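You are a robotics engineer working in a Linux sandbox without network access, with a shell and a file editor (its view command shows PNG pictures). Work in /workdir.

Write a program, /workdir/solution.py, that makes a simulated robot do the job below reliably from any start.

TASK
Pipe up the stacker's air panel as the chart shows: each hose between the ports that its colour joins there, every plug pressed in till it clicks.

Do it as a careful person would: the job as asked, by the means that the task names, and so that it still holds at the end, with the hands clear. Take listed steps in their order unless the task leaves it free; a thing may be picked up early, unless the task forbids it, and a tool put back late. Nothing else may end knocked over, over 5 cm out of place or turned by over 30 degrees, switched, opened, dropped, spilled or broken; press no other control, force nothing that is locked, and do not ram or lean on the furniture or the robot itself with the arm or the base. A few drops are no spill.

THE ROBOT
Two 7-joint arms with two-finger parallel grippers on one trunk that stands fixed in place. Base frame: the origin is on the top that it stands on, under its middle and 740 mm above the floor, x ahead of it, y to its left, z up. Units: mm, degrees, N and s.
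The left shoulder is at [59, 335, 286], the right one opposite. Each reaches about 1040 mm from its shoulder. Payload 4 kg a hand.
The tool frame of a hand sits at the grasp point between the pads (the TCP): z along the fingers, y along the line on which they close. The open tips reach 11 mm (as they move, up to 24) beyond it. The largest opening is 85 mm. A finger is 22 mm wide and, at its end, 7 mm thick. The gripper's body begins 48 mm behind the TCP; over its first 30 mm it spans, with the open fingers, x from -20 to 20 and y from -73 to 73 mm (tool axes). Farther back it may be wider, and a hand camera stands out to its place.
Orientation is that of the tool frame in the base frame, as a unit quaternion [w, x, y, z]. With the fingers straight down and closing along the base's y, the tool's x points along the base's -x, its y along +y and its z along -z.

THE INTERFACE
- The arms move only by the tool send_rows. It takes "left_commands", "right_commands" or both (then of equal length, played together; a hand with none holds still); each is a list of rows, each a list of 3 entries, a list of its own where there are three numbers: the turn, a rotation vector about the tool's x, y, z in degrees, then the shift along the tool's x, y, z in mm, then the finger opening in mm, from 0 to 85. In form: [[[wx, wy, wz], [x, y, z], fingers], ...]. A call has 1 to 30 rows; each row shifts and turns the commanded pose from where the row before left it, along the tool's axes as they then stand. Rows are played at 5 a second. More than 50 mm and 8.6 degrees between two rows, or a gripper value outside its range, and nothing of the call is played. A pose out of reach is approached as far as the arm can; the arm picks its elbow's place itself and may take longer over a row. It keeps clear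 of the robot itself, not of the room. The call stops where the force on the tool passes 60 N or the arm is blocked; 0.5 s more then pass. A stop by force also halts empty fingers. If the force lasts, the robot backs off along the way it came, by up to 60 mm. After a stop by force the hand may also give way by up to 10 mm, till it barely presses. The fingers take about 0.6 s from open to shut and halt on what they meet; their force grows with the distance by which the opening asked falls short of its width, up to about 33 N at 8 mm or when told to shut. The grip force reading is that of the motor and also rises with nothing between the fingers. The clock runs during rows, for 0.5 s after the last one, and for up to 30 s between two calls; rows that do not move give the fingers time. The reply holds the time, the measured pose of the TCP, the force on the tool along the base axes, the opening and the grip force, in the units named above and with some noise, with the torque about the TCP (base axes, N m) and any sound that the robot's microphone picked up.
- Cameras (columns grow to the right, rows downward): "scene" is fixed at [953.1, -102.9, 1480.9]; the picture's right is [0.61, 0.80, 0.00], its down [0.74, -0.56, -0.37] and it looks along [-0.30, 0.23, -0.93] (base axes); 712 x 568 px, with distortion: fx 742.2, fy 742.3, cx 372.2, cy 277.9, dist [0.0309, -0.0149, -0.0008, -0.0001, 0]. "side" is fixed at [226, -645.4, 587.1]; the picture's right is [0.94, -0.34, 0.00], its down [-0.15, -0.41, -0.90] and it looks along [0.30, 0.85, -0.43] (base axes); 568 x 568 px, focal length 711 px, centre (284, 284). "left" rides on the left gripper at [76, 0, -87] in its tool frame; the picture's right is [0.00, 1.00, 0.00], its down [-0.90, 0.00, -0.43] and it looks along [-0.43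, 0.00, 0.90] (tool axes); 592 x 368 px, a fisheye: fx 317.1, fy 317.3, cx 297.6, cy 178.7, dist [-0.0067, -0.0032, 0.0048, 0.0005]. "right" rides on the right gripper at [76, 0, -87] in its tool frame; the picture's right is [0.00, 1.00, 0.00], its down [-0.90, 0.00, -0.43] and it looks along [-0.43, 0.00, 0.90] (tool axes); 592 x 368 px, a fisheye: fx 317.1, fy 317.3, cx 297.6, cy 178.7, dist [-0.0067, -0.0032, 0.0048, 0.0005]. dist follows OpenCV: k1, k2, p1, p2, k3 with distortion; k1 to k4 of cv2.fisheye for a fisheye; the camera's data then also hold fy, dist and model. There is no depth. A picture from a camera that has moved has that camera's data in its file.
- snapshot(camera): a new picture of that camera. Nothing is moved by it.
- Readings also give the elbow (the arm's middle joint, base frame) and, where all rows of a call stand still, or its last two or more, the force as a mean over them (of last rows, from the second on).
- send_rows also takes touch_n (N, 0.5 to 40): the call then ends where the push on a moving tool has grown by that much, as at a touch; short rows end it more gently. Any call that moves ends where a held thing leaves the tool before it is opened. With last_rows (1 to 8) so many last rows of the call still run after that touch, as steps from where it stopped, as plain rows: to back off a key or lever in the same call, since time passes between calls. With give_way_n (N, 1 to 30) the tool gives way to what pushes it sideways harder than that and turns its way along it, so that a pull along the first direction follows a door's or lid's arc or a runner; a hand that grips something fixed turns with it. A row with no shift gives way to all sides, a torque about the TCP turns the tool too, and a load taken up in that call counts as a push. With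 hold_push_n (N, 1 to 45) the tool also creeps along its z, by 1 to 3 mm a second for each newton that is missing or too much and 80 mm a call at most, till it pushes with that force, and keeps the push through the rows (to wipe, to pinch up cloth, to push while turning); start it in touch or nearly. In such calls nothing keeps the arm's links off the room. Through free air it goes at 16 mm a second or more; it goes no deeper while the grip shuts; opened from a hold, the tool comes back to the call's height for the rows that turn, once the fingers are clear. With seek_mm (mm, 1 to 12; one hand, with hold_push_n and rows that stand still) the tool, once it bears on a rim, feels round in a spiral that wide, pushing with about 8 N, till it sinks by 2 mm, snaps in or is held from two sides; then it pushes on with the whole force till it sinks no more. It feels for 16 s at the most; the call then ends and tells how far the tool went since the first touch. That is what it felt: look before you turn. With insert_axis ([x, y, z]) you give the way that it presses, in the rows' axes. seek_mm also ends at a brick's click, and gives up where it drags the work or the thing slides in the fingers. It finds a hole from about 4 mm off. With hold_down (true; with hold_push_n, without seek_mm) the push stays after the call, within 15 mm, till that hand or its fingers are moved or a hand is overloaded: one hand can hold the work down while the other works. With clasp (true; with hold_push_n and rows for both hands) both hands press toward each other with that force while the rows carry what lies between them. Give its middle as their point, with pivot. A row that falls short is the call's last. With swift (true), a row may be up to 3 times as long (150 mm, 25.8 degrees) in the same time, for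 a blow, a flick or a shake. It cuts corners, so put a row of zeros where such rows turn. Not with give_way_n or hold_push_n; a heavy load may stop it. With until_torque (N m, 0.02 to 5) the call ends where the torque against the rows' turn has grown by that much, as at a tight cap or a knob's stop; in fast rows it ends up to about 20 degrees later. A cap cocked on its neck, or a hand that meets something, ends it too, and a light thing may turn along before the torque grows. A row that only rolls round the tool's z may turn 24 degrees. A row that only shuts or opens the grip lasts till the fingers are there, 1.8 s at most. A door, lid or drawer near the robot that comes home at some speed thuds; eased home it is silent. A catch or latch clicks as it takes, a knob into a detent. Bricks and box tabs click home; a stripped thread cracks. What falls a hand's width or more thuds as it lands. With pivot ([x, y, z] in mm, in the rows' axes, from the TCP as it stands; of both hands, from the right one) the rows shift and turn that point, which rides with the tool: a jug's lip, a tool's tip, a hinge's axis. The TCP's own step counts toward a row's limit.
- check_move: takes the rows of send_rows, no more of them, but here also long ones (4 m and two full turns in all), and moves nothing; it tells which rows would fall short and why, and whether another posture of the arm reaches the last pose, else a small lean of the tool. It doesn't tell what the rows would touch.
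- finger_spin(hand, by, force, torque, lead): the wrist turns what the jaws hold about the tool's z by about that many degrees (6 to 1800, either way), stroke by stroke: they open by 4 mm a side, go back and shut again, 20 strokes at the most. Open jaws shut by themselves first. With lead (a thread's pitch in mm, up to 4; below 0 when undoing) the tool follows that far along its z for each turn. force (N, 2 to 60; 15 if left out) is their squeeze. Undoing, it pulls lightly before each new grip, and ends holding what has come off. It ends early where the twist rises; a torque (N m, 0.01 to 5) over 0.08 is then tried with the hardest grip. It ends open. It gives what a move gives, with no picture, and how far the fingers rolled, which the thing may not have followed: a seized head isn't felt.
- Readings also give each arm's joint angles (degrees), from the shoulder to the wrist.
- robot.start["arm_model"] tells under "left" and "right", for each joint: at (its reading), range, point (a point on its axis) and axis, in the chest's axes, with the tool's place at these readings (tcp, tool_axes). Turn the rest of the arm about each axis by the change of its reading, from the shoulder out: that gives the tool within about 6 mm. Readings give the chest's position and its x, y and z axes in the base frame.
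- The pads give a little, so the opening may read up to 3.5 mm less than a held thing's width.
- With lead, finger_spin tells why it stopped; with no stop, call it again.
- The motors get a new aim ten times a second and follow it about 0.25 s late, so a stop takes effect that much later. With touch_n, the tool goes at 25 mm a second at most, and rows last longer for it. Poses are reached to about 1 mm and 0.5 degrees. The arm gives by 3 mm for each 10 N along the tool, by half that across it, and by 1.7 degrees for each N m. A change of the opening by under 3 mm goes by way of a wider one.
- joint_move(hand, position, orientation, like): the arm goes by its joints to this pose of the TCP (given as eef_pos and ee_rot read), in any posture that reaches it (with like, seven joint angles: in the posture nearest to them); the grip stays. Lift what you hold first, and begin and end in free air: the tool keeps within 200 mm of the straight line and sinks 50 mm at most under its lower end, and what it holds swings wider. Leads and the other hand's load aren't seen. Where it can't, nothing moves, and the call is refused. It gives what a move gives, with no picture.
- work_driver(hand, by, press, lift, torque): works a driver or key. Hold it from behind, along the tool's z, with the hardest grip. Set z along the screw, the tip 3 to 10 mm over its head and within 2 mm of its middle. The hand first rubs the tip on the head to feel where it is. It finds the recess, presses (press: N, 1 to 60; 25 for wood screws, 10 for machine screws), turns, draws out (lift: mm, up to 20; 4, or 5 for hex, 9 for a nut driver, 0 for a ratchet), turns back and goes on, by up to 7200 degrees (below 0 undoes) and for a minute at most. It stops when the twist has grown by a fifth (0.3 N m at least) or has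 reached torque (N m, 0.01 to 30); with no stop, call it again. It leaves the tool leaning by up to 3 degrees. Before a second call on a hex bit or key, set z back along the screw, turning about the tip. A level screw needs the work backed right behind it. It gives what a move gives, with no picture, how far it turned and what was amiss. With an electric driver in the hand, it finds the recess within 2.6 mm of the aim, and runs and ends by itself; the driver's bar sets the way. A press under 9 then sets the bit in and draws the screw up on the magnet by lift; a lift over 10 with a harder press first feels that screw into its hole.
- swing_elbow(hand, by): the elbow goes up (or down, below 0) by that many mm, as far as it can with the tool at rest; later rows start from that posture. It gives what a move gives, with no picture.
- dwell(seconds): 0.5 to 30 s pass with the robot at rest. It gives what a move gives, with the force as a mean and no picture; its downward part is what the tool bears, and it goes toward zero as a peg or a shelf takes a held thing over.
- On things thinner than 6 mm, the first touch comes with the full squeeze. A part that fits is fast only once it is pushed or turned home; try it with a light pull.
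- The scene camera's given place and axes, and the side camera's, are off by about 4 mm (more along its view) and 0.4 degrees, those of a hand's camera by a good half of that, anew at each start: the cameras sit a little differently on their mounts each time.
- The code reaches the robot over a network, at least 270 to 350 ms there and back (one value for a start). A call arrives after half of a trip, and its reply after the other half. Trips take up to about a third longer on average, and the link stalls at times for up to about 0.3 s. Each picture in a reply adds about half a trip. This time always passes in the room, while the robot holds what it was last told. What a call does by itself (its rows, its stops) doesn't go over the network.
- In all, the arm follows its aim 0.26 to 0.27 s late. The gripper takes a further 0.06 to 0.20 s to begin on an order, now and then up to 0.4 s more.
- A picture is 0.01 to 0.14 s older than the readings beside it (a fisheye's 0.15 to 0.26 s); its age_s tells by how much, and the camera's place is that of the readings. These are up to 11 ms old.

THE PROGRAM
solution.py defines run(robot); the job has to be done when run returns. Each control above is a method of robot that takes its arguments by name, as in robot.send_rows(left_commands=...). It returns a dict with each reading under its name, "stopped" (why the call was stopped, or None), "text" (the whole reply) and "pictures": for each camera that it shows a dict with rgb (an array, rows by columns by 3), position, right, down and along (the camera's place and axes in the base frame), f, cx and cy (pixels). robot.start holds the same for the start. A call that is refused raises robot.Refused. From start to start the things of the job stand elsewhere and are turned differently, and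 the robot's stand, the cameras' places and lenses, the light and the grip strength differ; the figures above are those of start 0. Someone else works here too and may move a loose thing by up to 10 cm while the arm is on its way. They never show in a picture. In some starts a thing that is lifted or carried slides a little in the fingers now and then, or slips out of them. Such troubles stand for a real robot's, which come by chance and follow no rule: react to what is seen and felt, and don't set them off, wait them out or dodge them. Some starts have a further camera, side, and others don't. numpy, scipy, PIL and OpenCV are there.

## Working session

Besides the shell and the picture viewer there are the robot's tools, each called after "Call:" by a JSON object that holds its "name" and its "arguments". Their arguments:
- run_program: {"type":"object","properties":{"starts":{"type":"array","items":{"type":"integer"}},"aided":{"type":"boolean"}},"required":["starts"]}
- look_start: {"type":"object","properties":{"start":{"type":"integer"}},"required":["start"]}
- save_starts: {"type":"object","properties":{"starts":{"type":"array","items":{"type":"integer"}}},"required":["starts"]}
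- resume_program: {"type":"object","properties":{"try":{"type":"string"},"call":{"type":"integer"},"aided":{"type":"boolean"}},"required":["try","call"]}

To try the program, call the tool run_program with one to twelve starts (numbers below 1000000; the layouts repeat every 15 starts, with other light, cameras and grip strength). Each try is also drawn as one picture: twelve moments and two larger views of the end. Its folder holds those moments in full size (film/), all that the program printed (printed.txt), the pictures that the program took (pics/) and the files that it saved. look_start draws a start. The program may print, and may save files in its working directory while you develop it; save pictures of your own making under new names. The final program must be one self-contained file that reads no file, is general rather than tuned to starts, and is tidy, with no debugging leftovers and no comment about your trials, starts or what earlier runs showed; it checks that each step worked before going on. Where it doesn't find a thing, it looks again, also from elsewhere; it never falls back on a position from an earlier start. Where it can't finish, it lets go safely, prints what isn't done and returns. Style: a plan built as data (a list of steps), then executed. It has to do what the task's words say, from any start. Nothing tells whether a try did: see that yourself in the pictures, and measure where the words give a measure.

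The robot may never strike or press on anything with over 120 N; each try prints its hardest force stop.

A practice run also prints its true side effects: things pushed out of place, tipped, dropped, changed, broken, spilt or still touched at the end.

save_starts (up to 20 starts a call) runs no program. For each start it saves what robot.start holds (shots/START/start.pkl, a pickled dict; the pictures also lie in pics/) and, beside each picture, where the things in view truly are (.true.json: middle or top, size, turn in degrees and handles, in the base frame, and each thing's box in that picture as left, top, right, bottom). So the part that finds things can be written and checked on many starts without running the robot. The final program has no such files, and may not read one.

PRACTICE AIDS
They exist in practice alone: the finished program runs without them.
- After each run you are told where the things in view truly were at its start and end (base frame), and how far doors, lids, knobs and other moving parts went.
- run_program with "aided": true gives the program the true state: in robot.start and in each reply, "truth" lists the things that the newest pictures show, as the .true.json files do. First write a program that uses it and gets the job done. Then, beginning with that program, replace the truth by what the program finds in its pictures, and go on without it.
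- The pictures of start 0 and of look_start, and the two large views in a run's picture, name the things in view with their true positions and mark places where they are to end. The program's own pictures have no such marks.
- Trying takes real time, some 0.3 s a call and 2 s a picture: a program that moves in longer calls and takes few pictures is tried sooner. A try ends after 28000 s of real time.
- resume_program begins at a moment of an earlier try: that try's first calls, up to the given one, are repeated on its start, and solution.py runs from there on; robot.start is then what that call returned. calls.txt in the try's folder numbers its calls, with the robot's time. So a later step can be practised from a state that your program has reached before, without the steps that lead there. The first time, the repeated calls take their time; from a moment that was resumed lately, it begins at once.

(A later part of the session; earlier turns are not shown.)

```bash
cd /workdir/dev/src; sed -n '346,$p' 70_plan.py
```

```text
            return dict(zip(prospects, (self.seating_costs(prospects) + pick[..., None]).min((1, 2, 3, 4))))

        @functools.cache
        def rest(done):
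            turns = [(min(costs(colour, done).values()), [(colour, 2)], {}) for colour in hoses if colour not in done]
            turns += [(cost + min(costs(b, done | {port}).values()) + PAUSE_COST,
                       [(a, 1), (b, 2), (a, 2)], {a: (port, b)})
                      for a, b in crossing if not done & {a, b} for port, cost in costs(a, done, [b]).items()]
            plans = [(cost + after[0], steps + after[1], pauses | after[2]) for cost, steps, pauses in turns
                     for after in [rest(done | {colour for colour, _ in steps})]]
            return min(plans, key=lambda plan: plan[0], default=(0, [], {}))

        _, steps, self.pauses = rest(frozenset())
        return steps

    def complete(self, option):
        """Adds to a handling the postures from which the arm can do all of it, and the least cost of these."""
        hand, pilot, arm = option.hand, self.pilot, self.rig.arms[option.hand]
        tool = option.start * option.grip
        q = arm.postures(Pose.joined([tool]))[1]
        if not len(q):
            option.cost = BLOCKED
            return option
        if option.bend is not None:
            option.way, costs = self.lift_off(option, q)
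        else:
            end, costs = pilot.trace(hand, q, [tool] + [pose * option.grip for pose in option.way])
            leaving = self.ways_out(hand, end, option.way[-1] * option.grip, pilot.cloud)[1]
            costs += leaving.reshape(-1, len(q)).min(0) / 2
        stands, coming, tools = self.ways_out(hand, q, tool, self.room.cloud())
        if not option.plug.lying:
            along_hose = ramp(unit(tools.p - tool.p) @ heading(bearing(-tool.R[:, 2])), 0.16, 0.02)
            coming += 60 * along_hose
        option.stands = stands, np.resize(costs, len(coming)) + coming / 2 + BLOCKED * (coming >= BLOCKED), tools
        option.cost += (option.stands[1] + 0.2 * pilot.travel_time(hand, option.stands[0])).min()
        return option

    def flight_costs(self, work, q, arrivals, costs):
        """An estimate for flying a hanging hose from each of these postures to the best of those that have these costs."""
        costs = np.abs(q[:, None] - arrivals).max(-1) / 40 + 2 * (q[:, None, 5] * arrivals[:, 5] < 0) + costs
        nearest = np.argsort(costs)[:, :4]
        if not nearest.size:
            return np.full(len(q), BLOCKED)
        passed = self.rig.arms[work.hand].chain(line(q[:, None], arrivals[nearest], 9)[1:-1])[2]
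        return (np.take_along_axis(costs, nearest, 1) + 6 * self.drape_cost(work, passed).max(0)).min(-1)

    def lift_off(self, work, q):
        """The best way up for a hose that is to be flown elsewhere, and the costs of it and of the flight from each of these postures."""
        arrivals, (tops, costs) = self.over(work)[:2], self.hoists(work, work.start, False)
        ways = [([], np.full(len(q), BLOCKED))]
        for i, in cheapest(costs, 6):
            way = [work.start.shifted(20 * UP), tops[i]]
            end, strains = self.pilot.trace(work.hand, q, [pose * work.grip for pose in [work.start, *way]])
            ways.append((way, costs[i] + strains + self.flight_costs(work, end, *arrivals)))
        return min(ways, key=lambda found: found[1].min())

    def ways_out(self, hand, q, tool, cloud):
        """The postures out in the open to which these lead in a straight line, their costs and tool poses."""
        exits = list(self.pilot.exits(hand, tool, cloud))
        traced = [self.pilot.trace(hand, q, [tool, end]) for end, _ in exits]
        return (np.concatenate([ends for ends, _ in traced]),
                np.concatenate([strain + cost for (_, strain), (_, cost) in zip(traced, exits)]),
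                Pose.joined([end for end, _ in exits for _ in q]))

    def over(self, work, end=None):
        """The postures from which a hanging hose can come straight down to its end or this one, their costs and tool poses."""
        end = end or work.end
        q = self.rig.arms[work.hand].postures(Pose.joined([end * work.grip]))[1]
        if work.port:
            tops = end.shifted(np.array([[150], [220], [300], [370]]) * UP)
            costs = np.array([6, 0, 0, 0]) + 4 * self.load_cost(work, tops * work.grip)
        else:
            tops, costs = self.hoists(work, end, True)
        found = [(q[:0], np.zeros(0), (tops * work.grip)[:0])]
        for i, in cheapest(costs, 5 if len(q) else 0):
            postures, strains = self.pilot.trace(work.hand, q, [end * work.grip, tops[i] * work.grip])
            found.append((postures, strains + costs[i], Pose.joined([tops[i] * work.grip] * len(q))))
        postures, costs, tools = zip(*found)
        return np.concatenate(postures), np.concatenate(costs), Pose.joined(tools)

    def best(self, options, most):
        """The cheapest of the first few handlings once their postures are worked out, or None."""
        best = None
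        for tried, option in enumerate(options):
            limit = BLOCKED if best is None else best.cost
            if best is not None and tried >= most:
                break
            if option.cost < limit - 1 and self.complete(option).cost < limit:
                best = option
        return best

    def first_plug(self, hose, fussy):
        """How to seat one plug of a hose that lies loose; None if it can't be or, when fussy, is better laid out anew."""
        self.pilot.take_stock(carried=hose.colour)
        prospects = self.outlook(hose)
        (picks, rolls), burdens = self.pick_costs(hose), self.burden_costs(hose)
        seatings = self.seating_costs(prospects)
        costs = seatings + (picks + burdens - burdens.min())[:, None, ..., None]
        costs[costs > seatings[..., :PICK_TILTS, :].min() + (STAGING_COST if fussy else 60)] = BLOCKED

        def options():
            for end, i, bend, hand, tilt, roll in cheapest(costs, 40):
                plug, port = hose.plugs[end], list(prospects)[i]
                start, seat = (plug.frames(rolls[end][hand, tilt]),
                               self.room.seated(hose.colour, port).frames(ROLLS[roll]))
                yield Handling(HANDS[hand], plug, start, grip_pose(TILTS[tilt], grip_depth(plug)), [],
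                               costs[end, i, bend, hand, tilt, roll], seat, port, BENDS[bend],
                               prospects={name: (first[hand, tilt], finish)
                                          for name, (first, finish) in prospects.items()})

        return self.best(options(), 9)

    def turn_to_land(self, work, reluctance, unease):
        """Chooses a held first plug's port and roll anew for where the other plug is; tells whether they change.

        Reluctance is the cost of any change, unease that of staying about as it is.
        """
        rolls, ports = np.arange(0.0, 360.0, 5.0), list(work.prospects)
        change = np.abs(wrap(rolls - bearing(work.end.R[:, 0])))
        costs = np.array([at_angles(first, rolls) + at_angles(finish, rolls + work.bend)
                          + change / 40 + reluctance * (change > 1)
                          + (4 + reluctance if port != work.port else unease * shortfall(change, 45))
                          for port, (first, finish) in work.prospects.items()])

        def option(i, j):
            seat = self.room.seated(work.plug.colour, ports[i]).frames(rolls[j])
            flight = self.flight_costs(work, self.rig.joints(work.hand)[None], *self.over(work, seat)[:2])[0]
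            return costs[i, j] + flight / 2, ports[i], seat

        stay = ports.index(work.port), change.argmin()
        better = [(i, j) for i, j in cheapest(costs, 60) if costs[i, j] < costs[stay]]
        options = [option(*stay)] + [option(i, j) for i, j in better[:3] + better[3::5]]
        best = min(options, key=lambda found: found[0])
        if best is not options[0]:
            _, work.port, work.end = best
        return best is not options[0]

    @staticmethod
    def upright(axis):
        """The least turn that stands a plug with this axis on its nipple."""
        return turn(unit(np.cross(axis, -UP)) * angle_between(axis, -UP))

    def second_plug(self, hose, fussy):
        """How to seat the plug that hangs from the arch; None if it can't be or, when fussy, is better stood elsewhere."""
        port = next(port for port in hose.ports if port != hose.seated[0].port)
        self.pilot.take_stock(carried=hose.colour)
        anchor, plug, seated = hose.seated[0], hose.loose[0], self.room.seated(hose.colour, port)
        takes = self.holds(plug, hose, [self.pilot.cloud]).sum(0)
        seats = self.holds(seated, Hose(hose.colour, [anchor, seated]), [self.pilot.cloud]).sum(0)
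        starts, ends = plug.frames(ROLLS), seated.frames(ROLLS)
        swing = wrap(bearing(seated.middle - anchor.middle) - bearing(plug.middle - anchor.middle))
        rolls = bearing(apply(self.upright(plug.axis), starts.R[..., 0]))[:, None]
        twist, side = wrap(ROLLS - rolls - swing), wrap(rolls - bearing(anchor.middle - plug.middle))
        costs = takes[..., None] + seats[:, :, None] + strain(swing, twist, side)
        if fussy and costs.min() > self.finish_costs(hose).min() + takes.min().clip(0, 5) + 2 * STAGING_COST:
            return None

        def options():
            for hand, tilt, i, j in cheapest(costs, 60):
                grip = grip_pose(TILTS[tilt], grip_depth(plug))
                way, cost = self.way_round(HANDS[hand], anchor, starts[i], ends[j], swing + twist[i, j], grip)
                yield Handling(HANDS[hand], plug, starts[i], grip, way, costs[hand, tilt, i, j] + cost, ends[j], port)

        return self.best(options(), 14)

    def pressing(self, hose, plug):
        """How to take a seated plug to press it once more, or None."""
        self.pilot.take_stock(carried=hose.colour)
        costs, seats = self.holds(plug, hose, [self.pilot.cloud]).sum(0), plug.frames(ROLLS)
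        return self.best((Handling(HANDS[hand], plug, seats[roll],
                                   grip_pose(TILTS[tilt], grip_depth(plug), back=3), [seats[roll]],
                                   costs[hand, tilt, roll], seats[roll], plug.port)
                          for hand, tilt, roll in cheapest(costs, 30)), 6)

    def finish_costs(self, hose):
        """The cost of seating a hose's second plug, by the compass angle at which it would stand from the first."""
        return self.outlook(hose)[hose.seated[0].port][1]

    def badly_placed(self, hose):
        """Whether the plug that hangs from the arch is worth standing elsewhere."""
        self.pilot.take_stock(carried=hose.colour)
        costs = self.finish_costs(hose)
        return (at_angles(costs, bearing(hose.loose[0].middle - hose.seated[0].middle)) > costs.min()
                + 1.5 * STAGING_COST)

    def shifting(self, hose):
        """How to take the plug that hangs from the arch out of a bad place and stand it in a better one, or None."""
        self.pilot.take_stock(carried=hose.colour)
        anchor, plug = hose.seated[0], hose.loose[0]
        swings = wrap(ROLLS - bearing(plug.middle - anchor.middle))
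        landings = self.finish_costs(hose) + np.abs(swings) / 15
        starts, grips, backs, takes = self.rough_holds(plug, hose)
        options = []
        for (hand, i), (j,) in itertools.product(cheapest(takes, 6), cheapest(landings, 3)):
            yaws = swings[j] + np.array([0, -40, 40])
            ends = Pose(np.tile(self.hanging(anchor, ROLLS[j]).plugs[1].middle, (len(yaws), 1)),
                        spin(UP, yaws) @ self.upright(starts.R[i, :, 2]) @ starts.R[i])
            costs = self.rate(ends * grips[i], Cloud(), [self.pilot.cloud]).sum(0)[hand] + [0, 3, 3]
            for k, in cheapest(costs, 1):
                way, cost = self.way_round(HANDS[hand], anchor, starts[i], ends[k], yaws[k], grips[i])
                options.append(Handling(HANDS[hand], plug, starts[i], grips[i], way,
                                        takes[hand, i] + landings[j] + costs[k] + cost,
                                        ends[k], back=backs[i]))
        return self.best(sorted(options, key=lambda option: option.cost), 6)

    def passing_costs(self, hand, anchor, frames, grip):
        """The costs of these frames for a plug that hangs from an arch: of what it touches, of hard things and of stretching."""
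        spheres, others, tools = hand_spheres(16), self.pilot.cloud, frames * grip
        own = Cloud(Hose(anchor.colour, [anchor]).beads(anchor), Hose(anchor.colour, [anchor]).beads()[:30])
        points = tools.points(spheres[:, :3])
        touch = (2 * others.cost(frames.points([[0, 0, s] for s in (20, 0, -25, -60)]), 7, 25)
                 + sum(cloud.cost(points, spheres[:, 3], 14) + snag_cost(cloud.clearance(tools))
                       for cloud in (others, own)))
        return touch, self.hard_cost(tools, 16), self.stretch_cost(hand, tools, 0)

    def step_out(self, hand, anchor, start, grip):
        """The frames, if any, through which a plug first goes low down so as to rise clear of the arches, and their cost.

        A hose that has caught on something before is given more room, and then drawn far out.
        """
        side, far = grid(np.arange(-90, 91, 30), [0, 30, 60, 100, 140, 180])
        steps = far[:, None] * heading(bearing(-(start * grip).R[:, 2]) + side)
        low = start.shifted(max(15, STEP_HEIGHT - start.p[2]) * UP)
        radius = norm((low.p + steps - anchor.middle)[:, :2])
        rises, snags = (low.p + steps)[:, None] + np.arange(20, 200, 12)[:, None] * UP, self.snags[anchor.colour]
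        costs = (14 * self.pilot.cloud.cost(rises, 7, 55 if snags else 22) + far / 25 + BLOCKED * (radius > 260)
                 + 25 * (snags > 1) * ramp(radius, 220, 100))
        if costs[0] > 1.5:
            passing = sum(self.passing_costs(hand, anchor,
                                             low.shifted(np.multiply.outer([0.3, 0.65, 1], steps)), grip)).max(0)
            costs += (passing - passing[0]).clip(0)
        best = costs.argmin() if costs[0] > 1.5 else 0
        return [low, low.shifted(steps[best])] if far[best] else [], costs[best]

    def way_round(self, hand, anchor, start, seat, yaw, grip):
        """The best way for a plug round the hose's seated end to just over its new seat, and its cost."""
        first, toll = self.step_out(hand, anchor, start, grip)
        share, start, floor = np.linspace(0, 1, 7), [start, *first][-1], max(start.p[2], seat.p[2]) + 40
        out = [(pose.p - anchor.middle) * [1, 1, 0] for pose in (start, seat)]
        angle = bearing(out[0]) + share * wrap(bearing(out[1]) - bearing(out[0]))
        tipped = turn(ramp(share, -0.1, 0.6)[:, None] * turn_of(turn(-yaw * UP) @ seat.R @ start.R.T)) @ start.R
        best, hurdle = (None, np.inf), self.pilot.cloud.hurdle(anchor.middle, seat.p)
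        heights = hurdle + HURDLE_GAPS if hurdle > 100 else [115, 160, 205, 245, 280]
        for height, bulge, haste, ends in zip(*grid(heights, [0, -25, 45, 90], HASTES, [0.85, 0.55])):
            radius = norm(out[0]) + share * (norm(out[1]) - norm(out[0])) + bulge * np.sin(np.pi * share)
            level = np.maximum(height * np.array([ends, ends + 0.3, 1, 1, 1, ends + 0.3, ends]).clip(0, 1), floor)
            taut = np.hypot(radius, 1.25 * (level - anchor.middle[2])).max()
            cost = (toll + 15 * ramp(taut, 240, 320) ** 2 + height / 200
                    + abs(bulge) / 200 + 0.5 * (haste != 1) + 1.5 * (ends < 0.8))
            if taut > 320 or cost > best[1]:
                continue
            places = anchor.middle * [1, 1, 0] + radius[:, None] * heading(angle) + level[:, None] * UP
            way = ([Pose(p, R) for p, R in zip(places, spin(UP, yaw * share ** haste) @ tipped)]
                   + [seat.shifted(HOVER * UP)])
            touch, hard, stretch = self.passing_costs(hand, anchor, steps_through([start, *way], 22, 15)[1:], grip)
            best = min(best, (first + way, cost + touch.max() + hard[2:].max() + stretch.max()),
                       key=lambda found: found[1])
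        return best

    def wishes(self, hose, side):
        """The best ways to pick up a hose that is laid by a plug from which it turns to this side.

        Each is the hand, the tool's pose in that plug's frame and the cost of the rest.
        """
        costs = self.seating_costs(self.outlook(hose)).min((0, 4))[..., :PICK_TILTS]
        places = [Pose(plug.middle, np.eye(3)) for plug in Hose.laid(hose.colour, Pose(0 * UP, np.eye(3)), side).plugs]
        wishes = [(HANDS[hand], places[end] * grip_pose(TILTS[tilt], 7.0), costs[side ^ end, hand, tilt] + 3 * end)
                  for end, hand, tilt in np.ndindex(costs.shape)]
        wishes.sort(key=lambda wish: wish[2])
        return [wish for wish in wishes[:6] if wish[2] < wishes[0][2] + 20]

    def places(self, plug, hose, side):
        """Frames in which this plug could lie on the bench for its hose to be picked up well, and their costs."""
        place, wishes = Pose(SLEEVE_RADIUS * UP, frame([1, 0, 0], UP)), self.wishes(hose, side)
        laid = Hose.laid(hose.colour, place, side)
        shape = place.local(np.concatenate([laid.curve()[::3]] + [end.at(np.array([22, -12])) for end in laid.plugs]))
        x, y, yaw = grid(np.arange(-390, 391, 30), np.arange(-390, 391, 30), ROLLS)
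        frames = Pose(plug.middle * [1, 1, 0] + np.stack([x, y, SLEEVE_RADIUS + 0 * x], -1), frame(heading(yaw), UP))
        points = frames.points(shape) * [1, 1, 0] + SLEEVE_RADIUS * UP
        outside = self.room.outside(points).max(-1)
        frames, points, outside = (v[outside < 40] for v in (frames, points, outside))
        body = frames.points([[0, 0, 24], [0, 0, 0], [0, 0, -35]])
        ground = self.room.ground(frames.points([(0, y, z) for y in (-28, 28) for z in (-35, 0, 35)]))
        costs = (4 * ramp(outside, 0, 40) + 10 * shortfall(self.room.bench_gap(points + 22 * UP).min(-1), 24)
                 + 20 * shortfall(self.room.far_gap(points).min(-1), 50)
                 + self.pilot.cloud.cost(points, 4, 20).clip(0, 4)
                 + 8 * self.pilot.cloud.cost(body, 10, 25) + 12 * shortfall(self.room.edge_gap(points).min(-1) - 15, 45)
                 + BLOCKED * (self.room.edge_gap(points).min(-1) < 25) + BLOCKED * (ground.max(-1) > 0))
        costs += norm(frames.p - plug.middle) / 130 + angle_between(frames.R[..., 2], plug.axis) / 80
        costs += sum(7 * shortfall(norm(frames.p - place), 300) for place in self.staged[plug.colour])
        rest = np.array([cost + 2 * self.stretch_cost(hand, frames * tool) for hand, tool, cost in wishes])
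        keep = np.argsort(costs + rest.min(0))[:400]
        frames, costs = frames[keep], costs[keep] + np.min(
            [cost[keep] + 2 * self.rate(frames[keep] * tool, Cloud(), [self.pilot.cloud]).sum(0)[HANDS.index(hand)]
             for (hand, tool, _), cost in zip(wishes, rest)], 0)
        return frames[costs < BLOCKED], costs[costs < BLOCKED]

    def stretch_cost(self, hand, tools, lift=LIFT):
        """A quick estimate of how far an arm must stretch to reach these poses and lift from them."""
        spare = np.minimum(self.rig.arms[hand].spare(tools), self.rig.arms[hand].spare(tools.shifted(lift * UP)))
        return 7 * shortfall(spare, 60) + BLOCKED * (spare < LEAST_SPARE)

    def put_downs(self, frames, costs, hand, grip, most):
        """The best frames in which to let a plug go at these places, its nipple dipped if need be, with their costs."""
        place, dip = grid(np.arange(len(costs)), [0, 15, 30])
        ends = frames[place] * Pose(dip[:, None] * [0.27, 0, 0], spin(np.array([0, -1.0, 0]), dip))
        total = costs[place] + dip / 15 + self.stretch_cost(hand, ends * grip)
        keep = np.argsort(total)[:200]
        total = total[keep] + self.rate(ends[keep] * grip, Cloud(), [self.pilot.cloud]).sum(0)[HANDS.index(hand)]
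        return [(ends[keep[i]], total[i]) for i, in cheapest(total, most)]

    def staging(self, hose):
        """How to lay a hose out anew so that it can be picked up at a useful tilt, or None."""
        self.pilot.take_stock(carried=hose.colour)
        options = []
        for plug, burden in zip(hose.plugs, self.burden_costs(hose).ravel()):
            starts, grips, backs, takes = self.rough_holds(plug, hose)
            frames, costs = self.places(plug, hose, hose.side(plug))
            costs += (15 * shortfall(norm(frames.p - plug.middle) + angle_between(frames.R[..., 2], plug.axis), 90)
                      + burden)
            for hand, i in cheapest(takes, 6 if len(costs) else 0):
                options += [Handling(HANDS[hand], plug, starts[i], grips[i], [], takes[hand, i] + cost, end,
                                     bend=BENDS[hose.side(plug)], back=backs[i])
                            for end, cost in self.put_downs(frames, costs, HANDS[hand], grips[i], 9)[::3]]
        return self.best(sorted(options, key=lambda option: option.cost), 10)
```

```bash
cd /workdir/dev/src; cat 75_watch.py; grep -n -B2 -A3 "parts = (\[(11\|skew = " 40_view.py; grep -n -B3 -A2 "for view, (place, bloom)" 48_outline.py; grep -n -A3 "return (middle, axis" 48_outline.py; sed -n '1,10p;58,95p' 55_seek.py; sed -n '18,22p;40,80p' 57_trace.py
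```

```text
# ---------------------------------------------------------------- looking about

class Scout:
    """Keeps the room up to date with the cameras, using one hand at a time."""

    def __init__(self, rig, room, pilot):
        self.rig, self.room, self.pilot = rig, room, pilot
        self.survey = Survey(room, rig.mounts)
        self.hand, self.surveyed = "left", set()
        self.views = []          # the hands' latest pictures
        self.readings = None     # the robot's, at the newest of these
        self.scene_panel = None  # where the scene camera puts the panel

    def look(self):
        """What the hand's camera shows from where it is."""
        if self.readings is not self.rig.now or self.views[-1].mount is not self.rig.mounts[self.hand]:
            self.views, self.readings = self.views[-7:] + [self.rig.look(self.hand)], self.rig.now
        return self.views[-1]

    def look_at(self, target, *sides, **rate):
        self.pilot.aim(self.hand, target, *sides, **rate)
        return self.look()

    def look_anew(self, target, distances, elevations, old):
        """Looks at a place from close by, past whatever could hide it, and from another side than in these pictures."""
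        sights = [view.pose.p - target for view in old if view.shows(target) and norm(view.pose.p - target) < 400]

        def rate(tools):
            eyes = tools.points([HAND_EYE])[:, 0] - target
            lines = target + unit(eyes)[:, None] * np.arange(24, 130, 12)[:, None]
            hidden = (12 * shortfall(self.room.bench_gap(lines - 10 * UP).min(-1).clip(0), 5)
                      + 2 * self.room.cloud().cost(lines, 2, 8).clip(0, 4)
                      + 12 * unit(eyes)[:, 2] * (min(elevations) < 45))
            return norm(eyes) / 30 + hidden + sum(25 * shortfall(angle_between(eyes, sight), 70) for sight in sights)

        return self.look_at(target, distances, elevations, rate=rate)

    def scene(self):
        """A picture of the scene camera, which is set right by where the panel has been found to be."""
        view = self.rig.look("scene")
        if self.scene_panel is not None:
            view.mount.correction = view.given.inverse() * self.room.panel * self.scene_panel.inverse() * view.given
        return view

    def use(self, hand):
        """Goes on with this hand, the other one out of its way."""
        if hand != self.hand:
            self.pilot.park(self.hand)
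            self.hand = hand
        if hand not in self.surveyed:
            self.survey_ports()

    # ---- the panel and the chart

    def find_panel(self):
        """With the scene camera; failing that, also with the hands' cameras while the arms stand elsewhere."""
        room = self.room
        room.panel = self.scene_panel = find_panel(self.rig.look("scene"))
        for hand, aside in itertools.product(HANDS, (0, -220, 220)):
            if room.panel is None:
                with contextlib.suppress(Unreachable):
                    self.pilot.stand_at(hand, self.rig.home[hand].shifted(np.array([[-40, aside, 60],
                                                                                    [-120, aside, 90], [0, aside, 0]])))
                self.scene_panel = find_panel(self.rig.look("scene"))
                room.panel = self.scene_panel or find_panel(self.rig.look(hand))
        if room.panel is None:
            raise Setback("the panel isn't in view")
        room.claim(room.panel.points([(x, y, 0) for x in PANEL_BLOCKS[0, :2] for y in PANEL_BLOCKS[0, 2:4]]))
        self.hand = min(HANDS, key=lambda hand: norm(self.rig.arms[hand].shoulder - room.panel.p))
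        self.pilot.park(other_hand(self.hand))

    @staticmethod
    def unlike(views):
        """A cost for tool poses that are turned like those of these pictures."""
        return lambda tools: sum(8 * shortfall(norm(turn_of(view.tool.R.T @ tools.R)), 130) for view in views)

    def read_chart(self):
        """Finds the chart and learns from it which ports each colour joins."""
        room, colours = self.room, {}
        for attempt in range(6):
            target = room.panel.points([0, 350, 130]) if room.chart is None else room.chart.points([0, 70, 125])
            front = bearing(-room.panel.R[:, 1]) + np.array([-30, 0, 30])
            view = self.look_at(target, [360 + 25 * attempt], [45, 55], front, rate=self.unlike(self.views))
            chart = find_chart(view, norm(view.pose.p - target))
            if chart is not None:
                room.chart = chart
                colours.update(read_chart(view, chart))
            for colour, hose in room.hoses.items():
                hose.ports = [port for port in colours if colours[port] == colour]
            if all(len(hose.ports) == 2 for hose in room.hoses.values()):
                room.claim(room.chart.points([[-CHART_HALF_WIDTH, 0, 0], [CHART_HALF_WIDTH, 0, 0]]))
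                return
        raise Setback("the chart can't be read")

    def survey_ports(self):
        """Looks at the ports from several sides, to learn the panel's pose and how the hand's camera sits."""
        taken, count = [], 0
        for attempt in range(7):
            shift, distance = [(0, 270), (-70, 210), (70, 210)][attempt % 3]
            with contextlib.suppress(Unreachable):
                taken.append(self.look_at(self.room.panel.points(PANEL_MIDDLE + [shift, 0, 0]),
                                          distance + np.array([0, 60, 120]),
                                          [55, 70, 85], range(0, 360, 45), rate=self.unlike(taken)))
                count += self.survey.add(taken[-1], 7 if count else 14) >= 2
            if count >= 3:
                break
        if not count:
            raise Setback("the ports can't be made out")
        self.surveyed.add(self.hand)

    def gaping(self, view, plug):
        """Whether a picture shows the open mouth of the port in which this plug should sit."""
        mouth = self.room.port(plug.port)
        sight = view.pose.p - mouth
        return (view.shows(mouth + 9 * heading(np.arange(0, 360, 60))).all() and norm(sight) < 400
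                and 0.3 < unit(sight)[2] < 0.87 and find_mouth(view, mouth, 2.0) is not None
                and view.sample(view.layer(plug.colour), plug.at(np.arange(-9, 4))).mean() < 0.4)

    def check_ports(self):
        """Looks till each seated plug has been seen in its port, and notes those that are out or may be unlatched."""
        doubted, gone, views = [plug for hose in self.room.hoses.values() for plug in hose.seated], [], []
        pops, self.rig.pops = self.rig.pops, 0
        for attempt in range(8):
            if not doubted:
                break
            near = [plug.middle for plug in doubted if norm(plug.middle - doubted[attempt % len(doubted)].middle) < 210]
            with contextlib.suppress(Unreachable):
                views.append(view := self.look_anew(np.mean(near, 0), [270, 320, 370], [38, 50], views))
                gone += [plug for plug in doubted if self.gaping(view, plug)]
                doubted = [plug for plug in doubted if plug not in gone
                           and plug_match(view, plug.colour, plug.at(np.array([-1.0, 1.0])),
                                          np.array([-UP, -UP])).max() < 0.22]
        lost = gone + doubted
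        for hose in self.room.hoses.values():
            for plug in hose.seated:
                plug.tugged |= pops > len(lost) or any(other in lost for other in hose.seated)
            hose.plugs = [plug for plug in hose.plugs if plug not in lost]

    # ---- the hoses

    def find_hoses(self):
        """Notes where the hoses lie, with a look from above at those that lie close together."""
        room, scene, seen = self.room, self.scene(), []
        self.note_hoses(scene)
        for hose in room.hoses.values():
            curve = hose.curve()
            if len(curve) and room.cloud(hose.colour).cost(curve, HOSE_RADIUS, 15) > 0:
                if all(norm(curve.mean(0) - place) > 110 for place in seen):
                    seen.append(curve.mean(0))
                    with contextlib.suppress(Unreachable):
                        self.look_anew(seen[-1], [300, 340], [72, 86], ())
        if seen:
            self.note_hoses(scene)

    def note_hoses(self, scene):
        """Takes the hoses to lie where this picture and the hand's latest ones show them."""
        room = self.room
        for colour, hose in room.hoses.items():
            spotted = spot_lying(scene, colour, room.may_hold_plug, 4)
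            for view in self.views:
                spotted += [settle([view], plug, room)
                            for plug in spot_lying(view, colour, room.may_hold_plug) if plug.match > 0.35]
            support = {plug: plug.match
                       + 0.5 * sum(other.match ** 2 for other in spotted if norm(other.middle - plug.middle) < 14)
                       + 0.3 * bool(plug.views) for plug in spotted if plug.match > 0.42}
            hose.plugs = apart(sorted(support, key=support.get, reverse=True))[:2]
            self.trace_lying(hose, self.views + [scene])

    def trace_lying(self, hose, views):
        """Notes how a hose runs over the bench, and what lies on it."""
        trace_hose(views, hose)
        hose.under = crossings(views, hose,
                               [other for other in self.room.hoses.values() if other is not hose and not other.seated])
        self.room.claim(hose.beads()[:, :3])

    def refresh(self, hose, dismissed=()):
        """Brings a hose's loose plugs up to date with what the hand sees, and returns those that it sees."""
        view, room = self.look(), self.room
        if any(view in plug.views for plug in hose.loose):
            return [plug for plug in hose.loose if view in plug.views]

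        def allowed(points):
            free = [norm(points - plug.middle) > 18 for plug in [*hose.seated, *dismissed]]
            near = [norm(points - plug.middle) < 0.8 * HOSE_LENGTH for plug in hose.seated]
            return np.all([room.may_hold_plug(points), points[..., 2] > -25, *free, *near], 0)

        fresh, known = spot(view, hose.colour, room, allowed), []
        for plug, anchor in itertools.product(fresh, hose.seated):
            plug.match *= 1 - 0.35 * ramp(norm(plug.middle - anchor.middle), 110, 200)
        for plug in hose.loose:
            if view.shows(plug.at(np.array([-10, 10]))).all() and norm(plug.middle - view.pose.p) < 420:
                plug = follow_up(view, plug, fresh, room) or replace(plug, match=0.6 * plug.match)
            known.append(plug)
        seen = distinct([plug for plug in known + fresh if view in plug.views and plug.match > 0.36], view)
        plugs = sorted(seen + [plug for plug in known if view not in plug.views and plug.match > 0.3],
                       key=lambda plug: -plug.match)
        if hose.seated and len(self.views) > 1 and not any(map(certain, plugs[:1])):
            sought = seek(self.views[-5:], hose.seated[0], allowed)
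            if sought and (certain(sought) or sought.match > max([0.5] + [plug.match - 0.15 for plug in plugs])):
                plugs.insert(0, sought)
        hose.plugs = apart(hose.seated + plugs)[:2]
        return [plug for plug in hose.loose if view in plug.views]

    def leads(self, hose):
        """The places at which to seek a hose's loose plugs, the likeliest first."""
        room = self.room
        if hose.seated:
            anchor = hose.seated[0].middle
            for first in (0, 45):
                yield from [anchor] * 4 + list(anchor + 130 * heading(np.arange(first, 360, 90)) - 20 * UP)
            return
        for _ in range(2):
            plugs = apart(distinct(spot_lying(scene := self.scene(), hose.colour, room.may_hold_plug, 4), scene), 120)
            yield from (plug.middle for plug in plugs[:2] if plug.match > 0.4)
            yield room.panel.points(PANEL_MIDDLE)
            self.pilot.park(self.hand)
        x, y = grid([-330, 270, -30, -520, 440], [-50, 170, 350])
        places = room.panel.points(np.stack([x, y, 0 * x + SLEEVE_RADIUS], -1))
        yield from places[room.may_hold_plug(places) & (room.outside(places) < 150)]

    def locate(self, hose):
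        """Looks till one of a hose's loose plugs is known for certain, and the other one if it is near.

        A plug that hangs from an arch may be half hidden from all sides; then its clearest sighting has to do.
        """
        leads, sightings, dismissed, looked, close_looks, looked_round = self.leads(hose), [], [], [], 0, False
        for _ in range(24):
            sightings += (seen := self.refresh(hose, dismissed))
            sure = [plug for plug in seen if certain(plug)]
            if sure and (len(hose.seated + sure) == 2 or close_looks >= 2
                         or close_looks and all(p.flat for p in hose.loose)):
                if len(hose.plugs) == 1 and not looked_round:
                    looked_round = True
                    with contextlib.suppress(Unreachable):
                        self.look_anew(sure[0].at(-70), [370, 430], [60, 80], ())
                    continue
                return self.follow(hose)
            if close_looks >= 4:
                dismissed, hose.plugs, close_looks = dismissed[-2:] + hose.loose, hose.seated, 0
            looked = looked[-3:] + [self.look()]
            if hose.loose:
                plug, close_looks = hose.loose[0], close_looks + 1
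                target = np.mean([p.middle for p in hose.loose if norm(p.middle - plug.middle) < 130], 0)
                sides = [170, 220, 280], [55, 75] if plug.lying else [30, 42, 55]
            else:
                target, sides = next(leads, None), ([280, 340], [32, 44, 56] if hose.seated else [60, 80])
                if target is None:
                    break
            with contextlib.suppress(Unreachable):
                self.look_anew(target, *sides, looked)
        likely = [plug for plug in sightings for anchor in hose.seated if plug.match > GUESSED
                  and norm((plug.middle - anchor.middle)[:2]) > 30
                  and plug.middle[2] - self.room.ground(plug.middle) < 35]
        if not likely:
            raise Stuck(f"no loose {hose.colour} plug can be made out")
        hose.plugs = hose.seated + [max(likely, key=lambda plug: plug.match)]
        self.follow(hose)

    def follow(self, hose):
        """Traces a hose whose plugs are known, with more looks at one that is plugged in and doesn't stand as usual."""
        scene = self.scene()
        if not hose.seated:
            return self.trace_lying(hose, self.views[-4:] + [scene])
        trace_hose(self.views[-4:] + [scene], hose)
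        if hose.loose[0].axis[2] > -0.8 or norm(hose.curve() - usual_curve(*hose.plugs)).max() > 30:
            for _ in range(2):
                with contextlib.suppress(Unreachable):
                    self.look_anew(hose.curve().mean(0), [340, 400], [40, 60, 80], self.views[-3:])
                trace_hose(self.views[-5:] + [scene], hose)

    def partner(self, colour, held, level):
        """The other plug of a hose that is held here, if the hand sees it beside that at about this height; else None."""
        def allowed(points):
            return (np.abs(norm((points - held)[..., :2]) - 95) < 65) & (np.abs(points[..., 2] - level) < 65)

        view = self.look()
        return (next((plug for plug in spot(view, colour, self.room, allowed) if plug.match > 0.45), None)
                or spot_upright(view, colour, held * [1, 1, 0] + level * UP))

    def hanging(self, colour, held):
        """That plug once it has stopped swinging in the air, or None."""
        plug = None
        for look, wait in enumerate((3, 1, 1, 2, 2)):
            self.rig.call("dwell", seconds=wait)
            before, plug = plug, self.partner(colour, held, held[2] - 115)
            if look and (plug is before or plug and before
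                         and abs(wrap(bearing(plug.middle - held) - bearing(before.middle - held))) < 12):
                break
        return plug

43-        if self.tool is not None:
44-            h, tip = self.opening / 2, finger_reach(self.opening)
45:            parts = ([(11, h, tip), (11, h + 8, tip), (11, h, tip - 38),
46-                      (11, h + 15, tip - 38), (11, h + 12, tip - 14)],
47-                     [(20, h + 2, tip - 40), (14, h + 38, tip - 48), (14, h / 2 + 56, -84), (20, 6, -84)],
48-                     [(30, 0, -70), (30, 30, -70), (30, 0, -80), (30, 30, -80)])
--
61-        if self.fisheye:
62-            return n * (1 + r2 * (k[0] + r2 * (k[1] + r2 * (k[2] + r2 * k[3]))))
63:        skew = np.concatenate([2 * k[2] * x * y + k[3] * (r2 + 2 * x * x), k[2] * (r2 + 2 * y * y) + 2 * k[3] * x * y],
64-                              -1)
65-        return n * (1 + r2 * (k[0] + r2 * (k[1] + r2 * k[4]))) + skew
66-
65-        for _ in range(4):
66-            middle, axis, seen = unpack(x + steps)
67-            misses = np.hstack([dot(outline(view, place, axis) - pixels, normals) + bloom
68:                                for view, (place, bloom),
69-                                (pixels, normals, _, _) in zip(views, seen, edges)]) / EDGE_NOISE
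70-            beliefs = (x + steps) / spread
58:        return (middle, axis,
59-                [(middle + own[..., i, :2] @ view.pose.R[:, :2].T, own[..., i, 2:]) for i, view in enumerate(views)])
60-
61-    for reach in (6.0, 4.0, 2.5, 2.0):
# ---------------------------------------------------------------- seeking a plug among look-alikes, in several pictures at once

SURFACE = np.array(  # on sleeve, ferrule and hose: radius, angle from the side that faces the camera, place along the plug
    [(SLEEVE_RADIUS, angle, along) for angle in (-50, 50, 0) for along in (-11, -4.5, 2.5, 9)]
    + [(5, 0, -17.5), (5, 0, -21), (HOSE_RADIUS, 0, -25.5), (HOSE_RADIUS, 0, -29)], float)


def pattern_match(view, colour, middles, axes):
    """How well a picture shows an even sleeve, a bright ferrule and a hose at these places: up to 1, and 0 if hidden."""
    axes, eye = axes[:, None], unit(view.pose.p - middles)[:, None]

def seek(views, anchor, allowed):
    """The loose plug near this seated one that the pictures together speak for most, with those that bear it out; or None."""
    colour, span = anchor.colour, np.arange(-170, 171, 2.5)

    def matches(middles, axes):
        return np.array([pattern_match(view, colour, middles, axes)
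                         * (norm(np.cross(anchor.middle - middles, unit(middles - view.pose.p))) > 9)
                         for view in views])

    def score(middles, axes):
        return matches(middles, axes).sum(0)

    ends = np.stack(grid(span + anchor.middle[0], span + anchor.middle[1], np.arange(6, 125, 2.5)), -1)
    ends = ends[norm(ends - anchor.root) > 12]
    ends = ends[np.argsort(-sum(view.sample(hose_ends(view, colour), ends) for view in views))[:1500]]
    axes = leaning((0, 1), (14, 6), (28, 12), (44, 14), (62, 14), (85, 16))
    middles = ends[:, None] + (ROOT_LENGTH - 1) * axes
    i, j = np.nonzero(allowed(middles))
    guesses = ([Plug(colour, middles[i[k], j[k]], axes[j[k]]) for k in np.argsort(-score(middles[i, j], axes[j]))[:200]]
               if len(i) else [])
    plugs = sorted((refine(score, guess, [3, 3, 3, 8, 8]) for guess in apart(guesses, 9)[:8]),
                   key=lambda plug: -plug.match)
    if not plugs or plugs[0].match < 1:
        return None
    plug, rival = (plugs[0],
                   max((other.match for other in plugs if norm(other.middle - plugs[0].middle) > 12), default=0))
    plug.views = [view for view, match in zip(views, matches(plug.middle[None], plug.axis[None])[:, 0]) if match > 0.3]
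    plug.match = min(1, 0.45 + 0.3 * (plug.match - max(rival, 0.9)))
    fit = measure(plug.views, plug) if len(plug.views) > 1 else plug
    if norm(fit.middle - plug.middle) < 5 and angle_between(fit.axis, plug.axis) < 8:
        plug.middle, plug.axis = (plug.middle + fit.middle) / 2, unit(plug.axis + fit.axis)
    return plug



def feel_along(views, plug, usual, trust, flat):
    """The likeliest ways of a hose from a plug, a stride for each of its usual places, with their last courses and scores."""
    paths, courses, scores, stride = plug.root[None, None], -plug.axis[None], np.zeros(1), HOSE_LENGTH / STRIDES
    for place in usual:
        usual = evenly(usual_curve(*hose.plugs), STRIDES + 1)
        (near, forth, gains), (far, back,
                               more) = (feel_along(views, plug, way[1:STRIDES // 2 + 1], 0.8, not hose.seated)
                                                   for plug, way in zip(hose.plugs, [usual, usual[::-1]]))
        gaps = far[:, -1] - near[:, None, -1]
        scores = gains[:, None] + more - norm(gaps) / 5 - 1.5 * (1 + forth @ back.T)
        i, j = np.unravel_index(scores.argmax(), scores.shape)
        shares = np.linspace(0, 1, STRIDES // 2 + 1)[:, None] ** 3 / 2
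        hose.path = evenly(np.vstack([near[i] + shares * gaps[i, j], (far[j] - shares * gaps[i, j])[-2::-1]]))
    elif hose.loose:
        hose.path = evenly(feel_along(views, hose.loose[0], np.zeros((STRIDES, 3)), 0, True)[0][0])


def crossings(views, hose, others):
    """Where the pictures show a hose cut in two by one of these that lies on it, as pairs of a colour and a place."""
    if hose.traced is None:
        return []
    points, found = evenly(hose.traced, 300), []
    strip = points[:, None] + np.arange(-8, 9)[:, None] * unit(np.cross(np.gradient(points, axis=0), UP))[:, None]
    sharpness = np.array([view.shows(strip).all(1) / view.pixel_size(points) for view in views])

    def along(colour):
        return np.array([view.sample(view.layer(colour), strip) for view in views])[sharpness.argmax(0),
                                                                                    np.arange(len(points))]

    whole = np.zeros(len(points), bool)
    own = (along(hose.colour) > 0.45) | (sharpness.max(0) == 0)[:, None]
    for _, first, _, length, _ in cv2.connectedComponentsWithStats(own.astype(np.uint8), connectivity=4)[2][1:]:
        whole[first + 9 * (first > 0):max(0, first + length - 9 * (first + length < len(points)))] = True
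    for other in others:
        over = (along(other.colour)[:, 5:-5] > 0.7).sum(1) > 2
        found += [(other.colour, point) for point in points[over & ~whole]]
    return found
```

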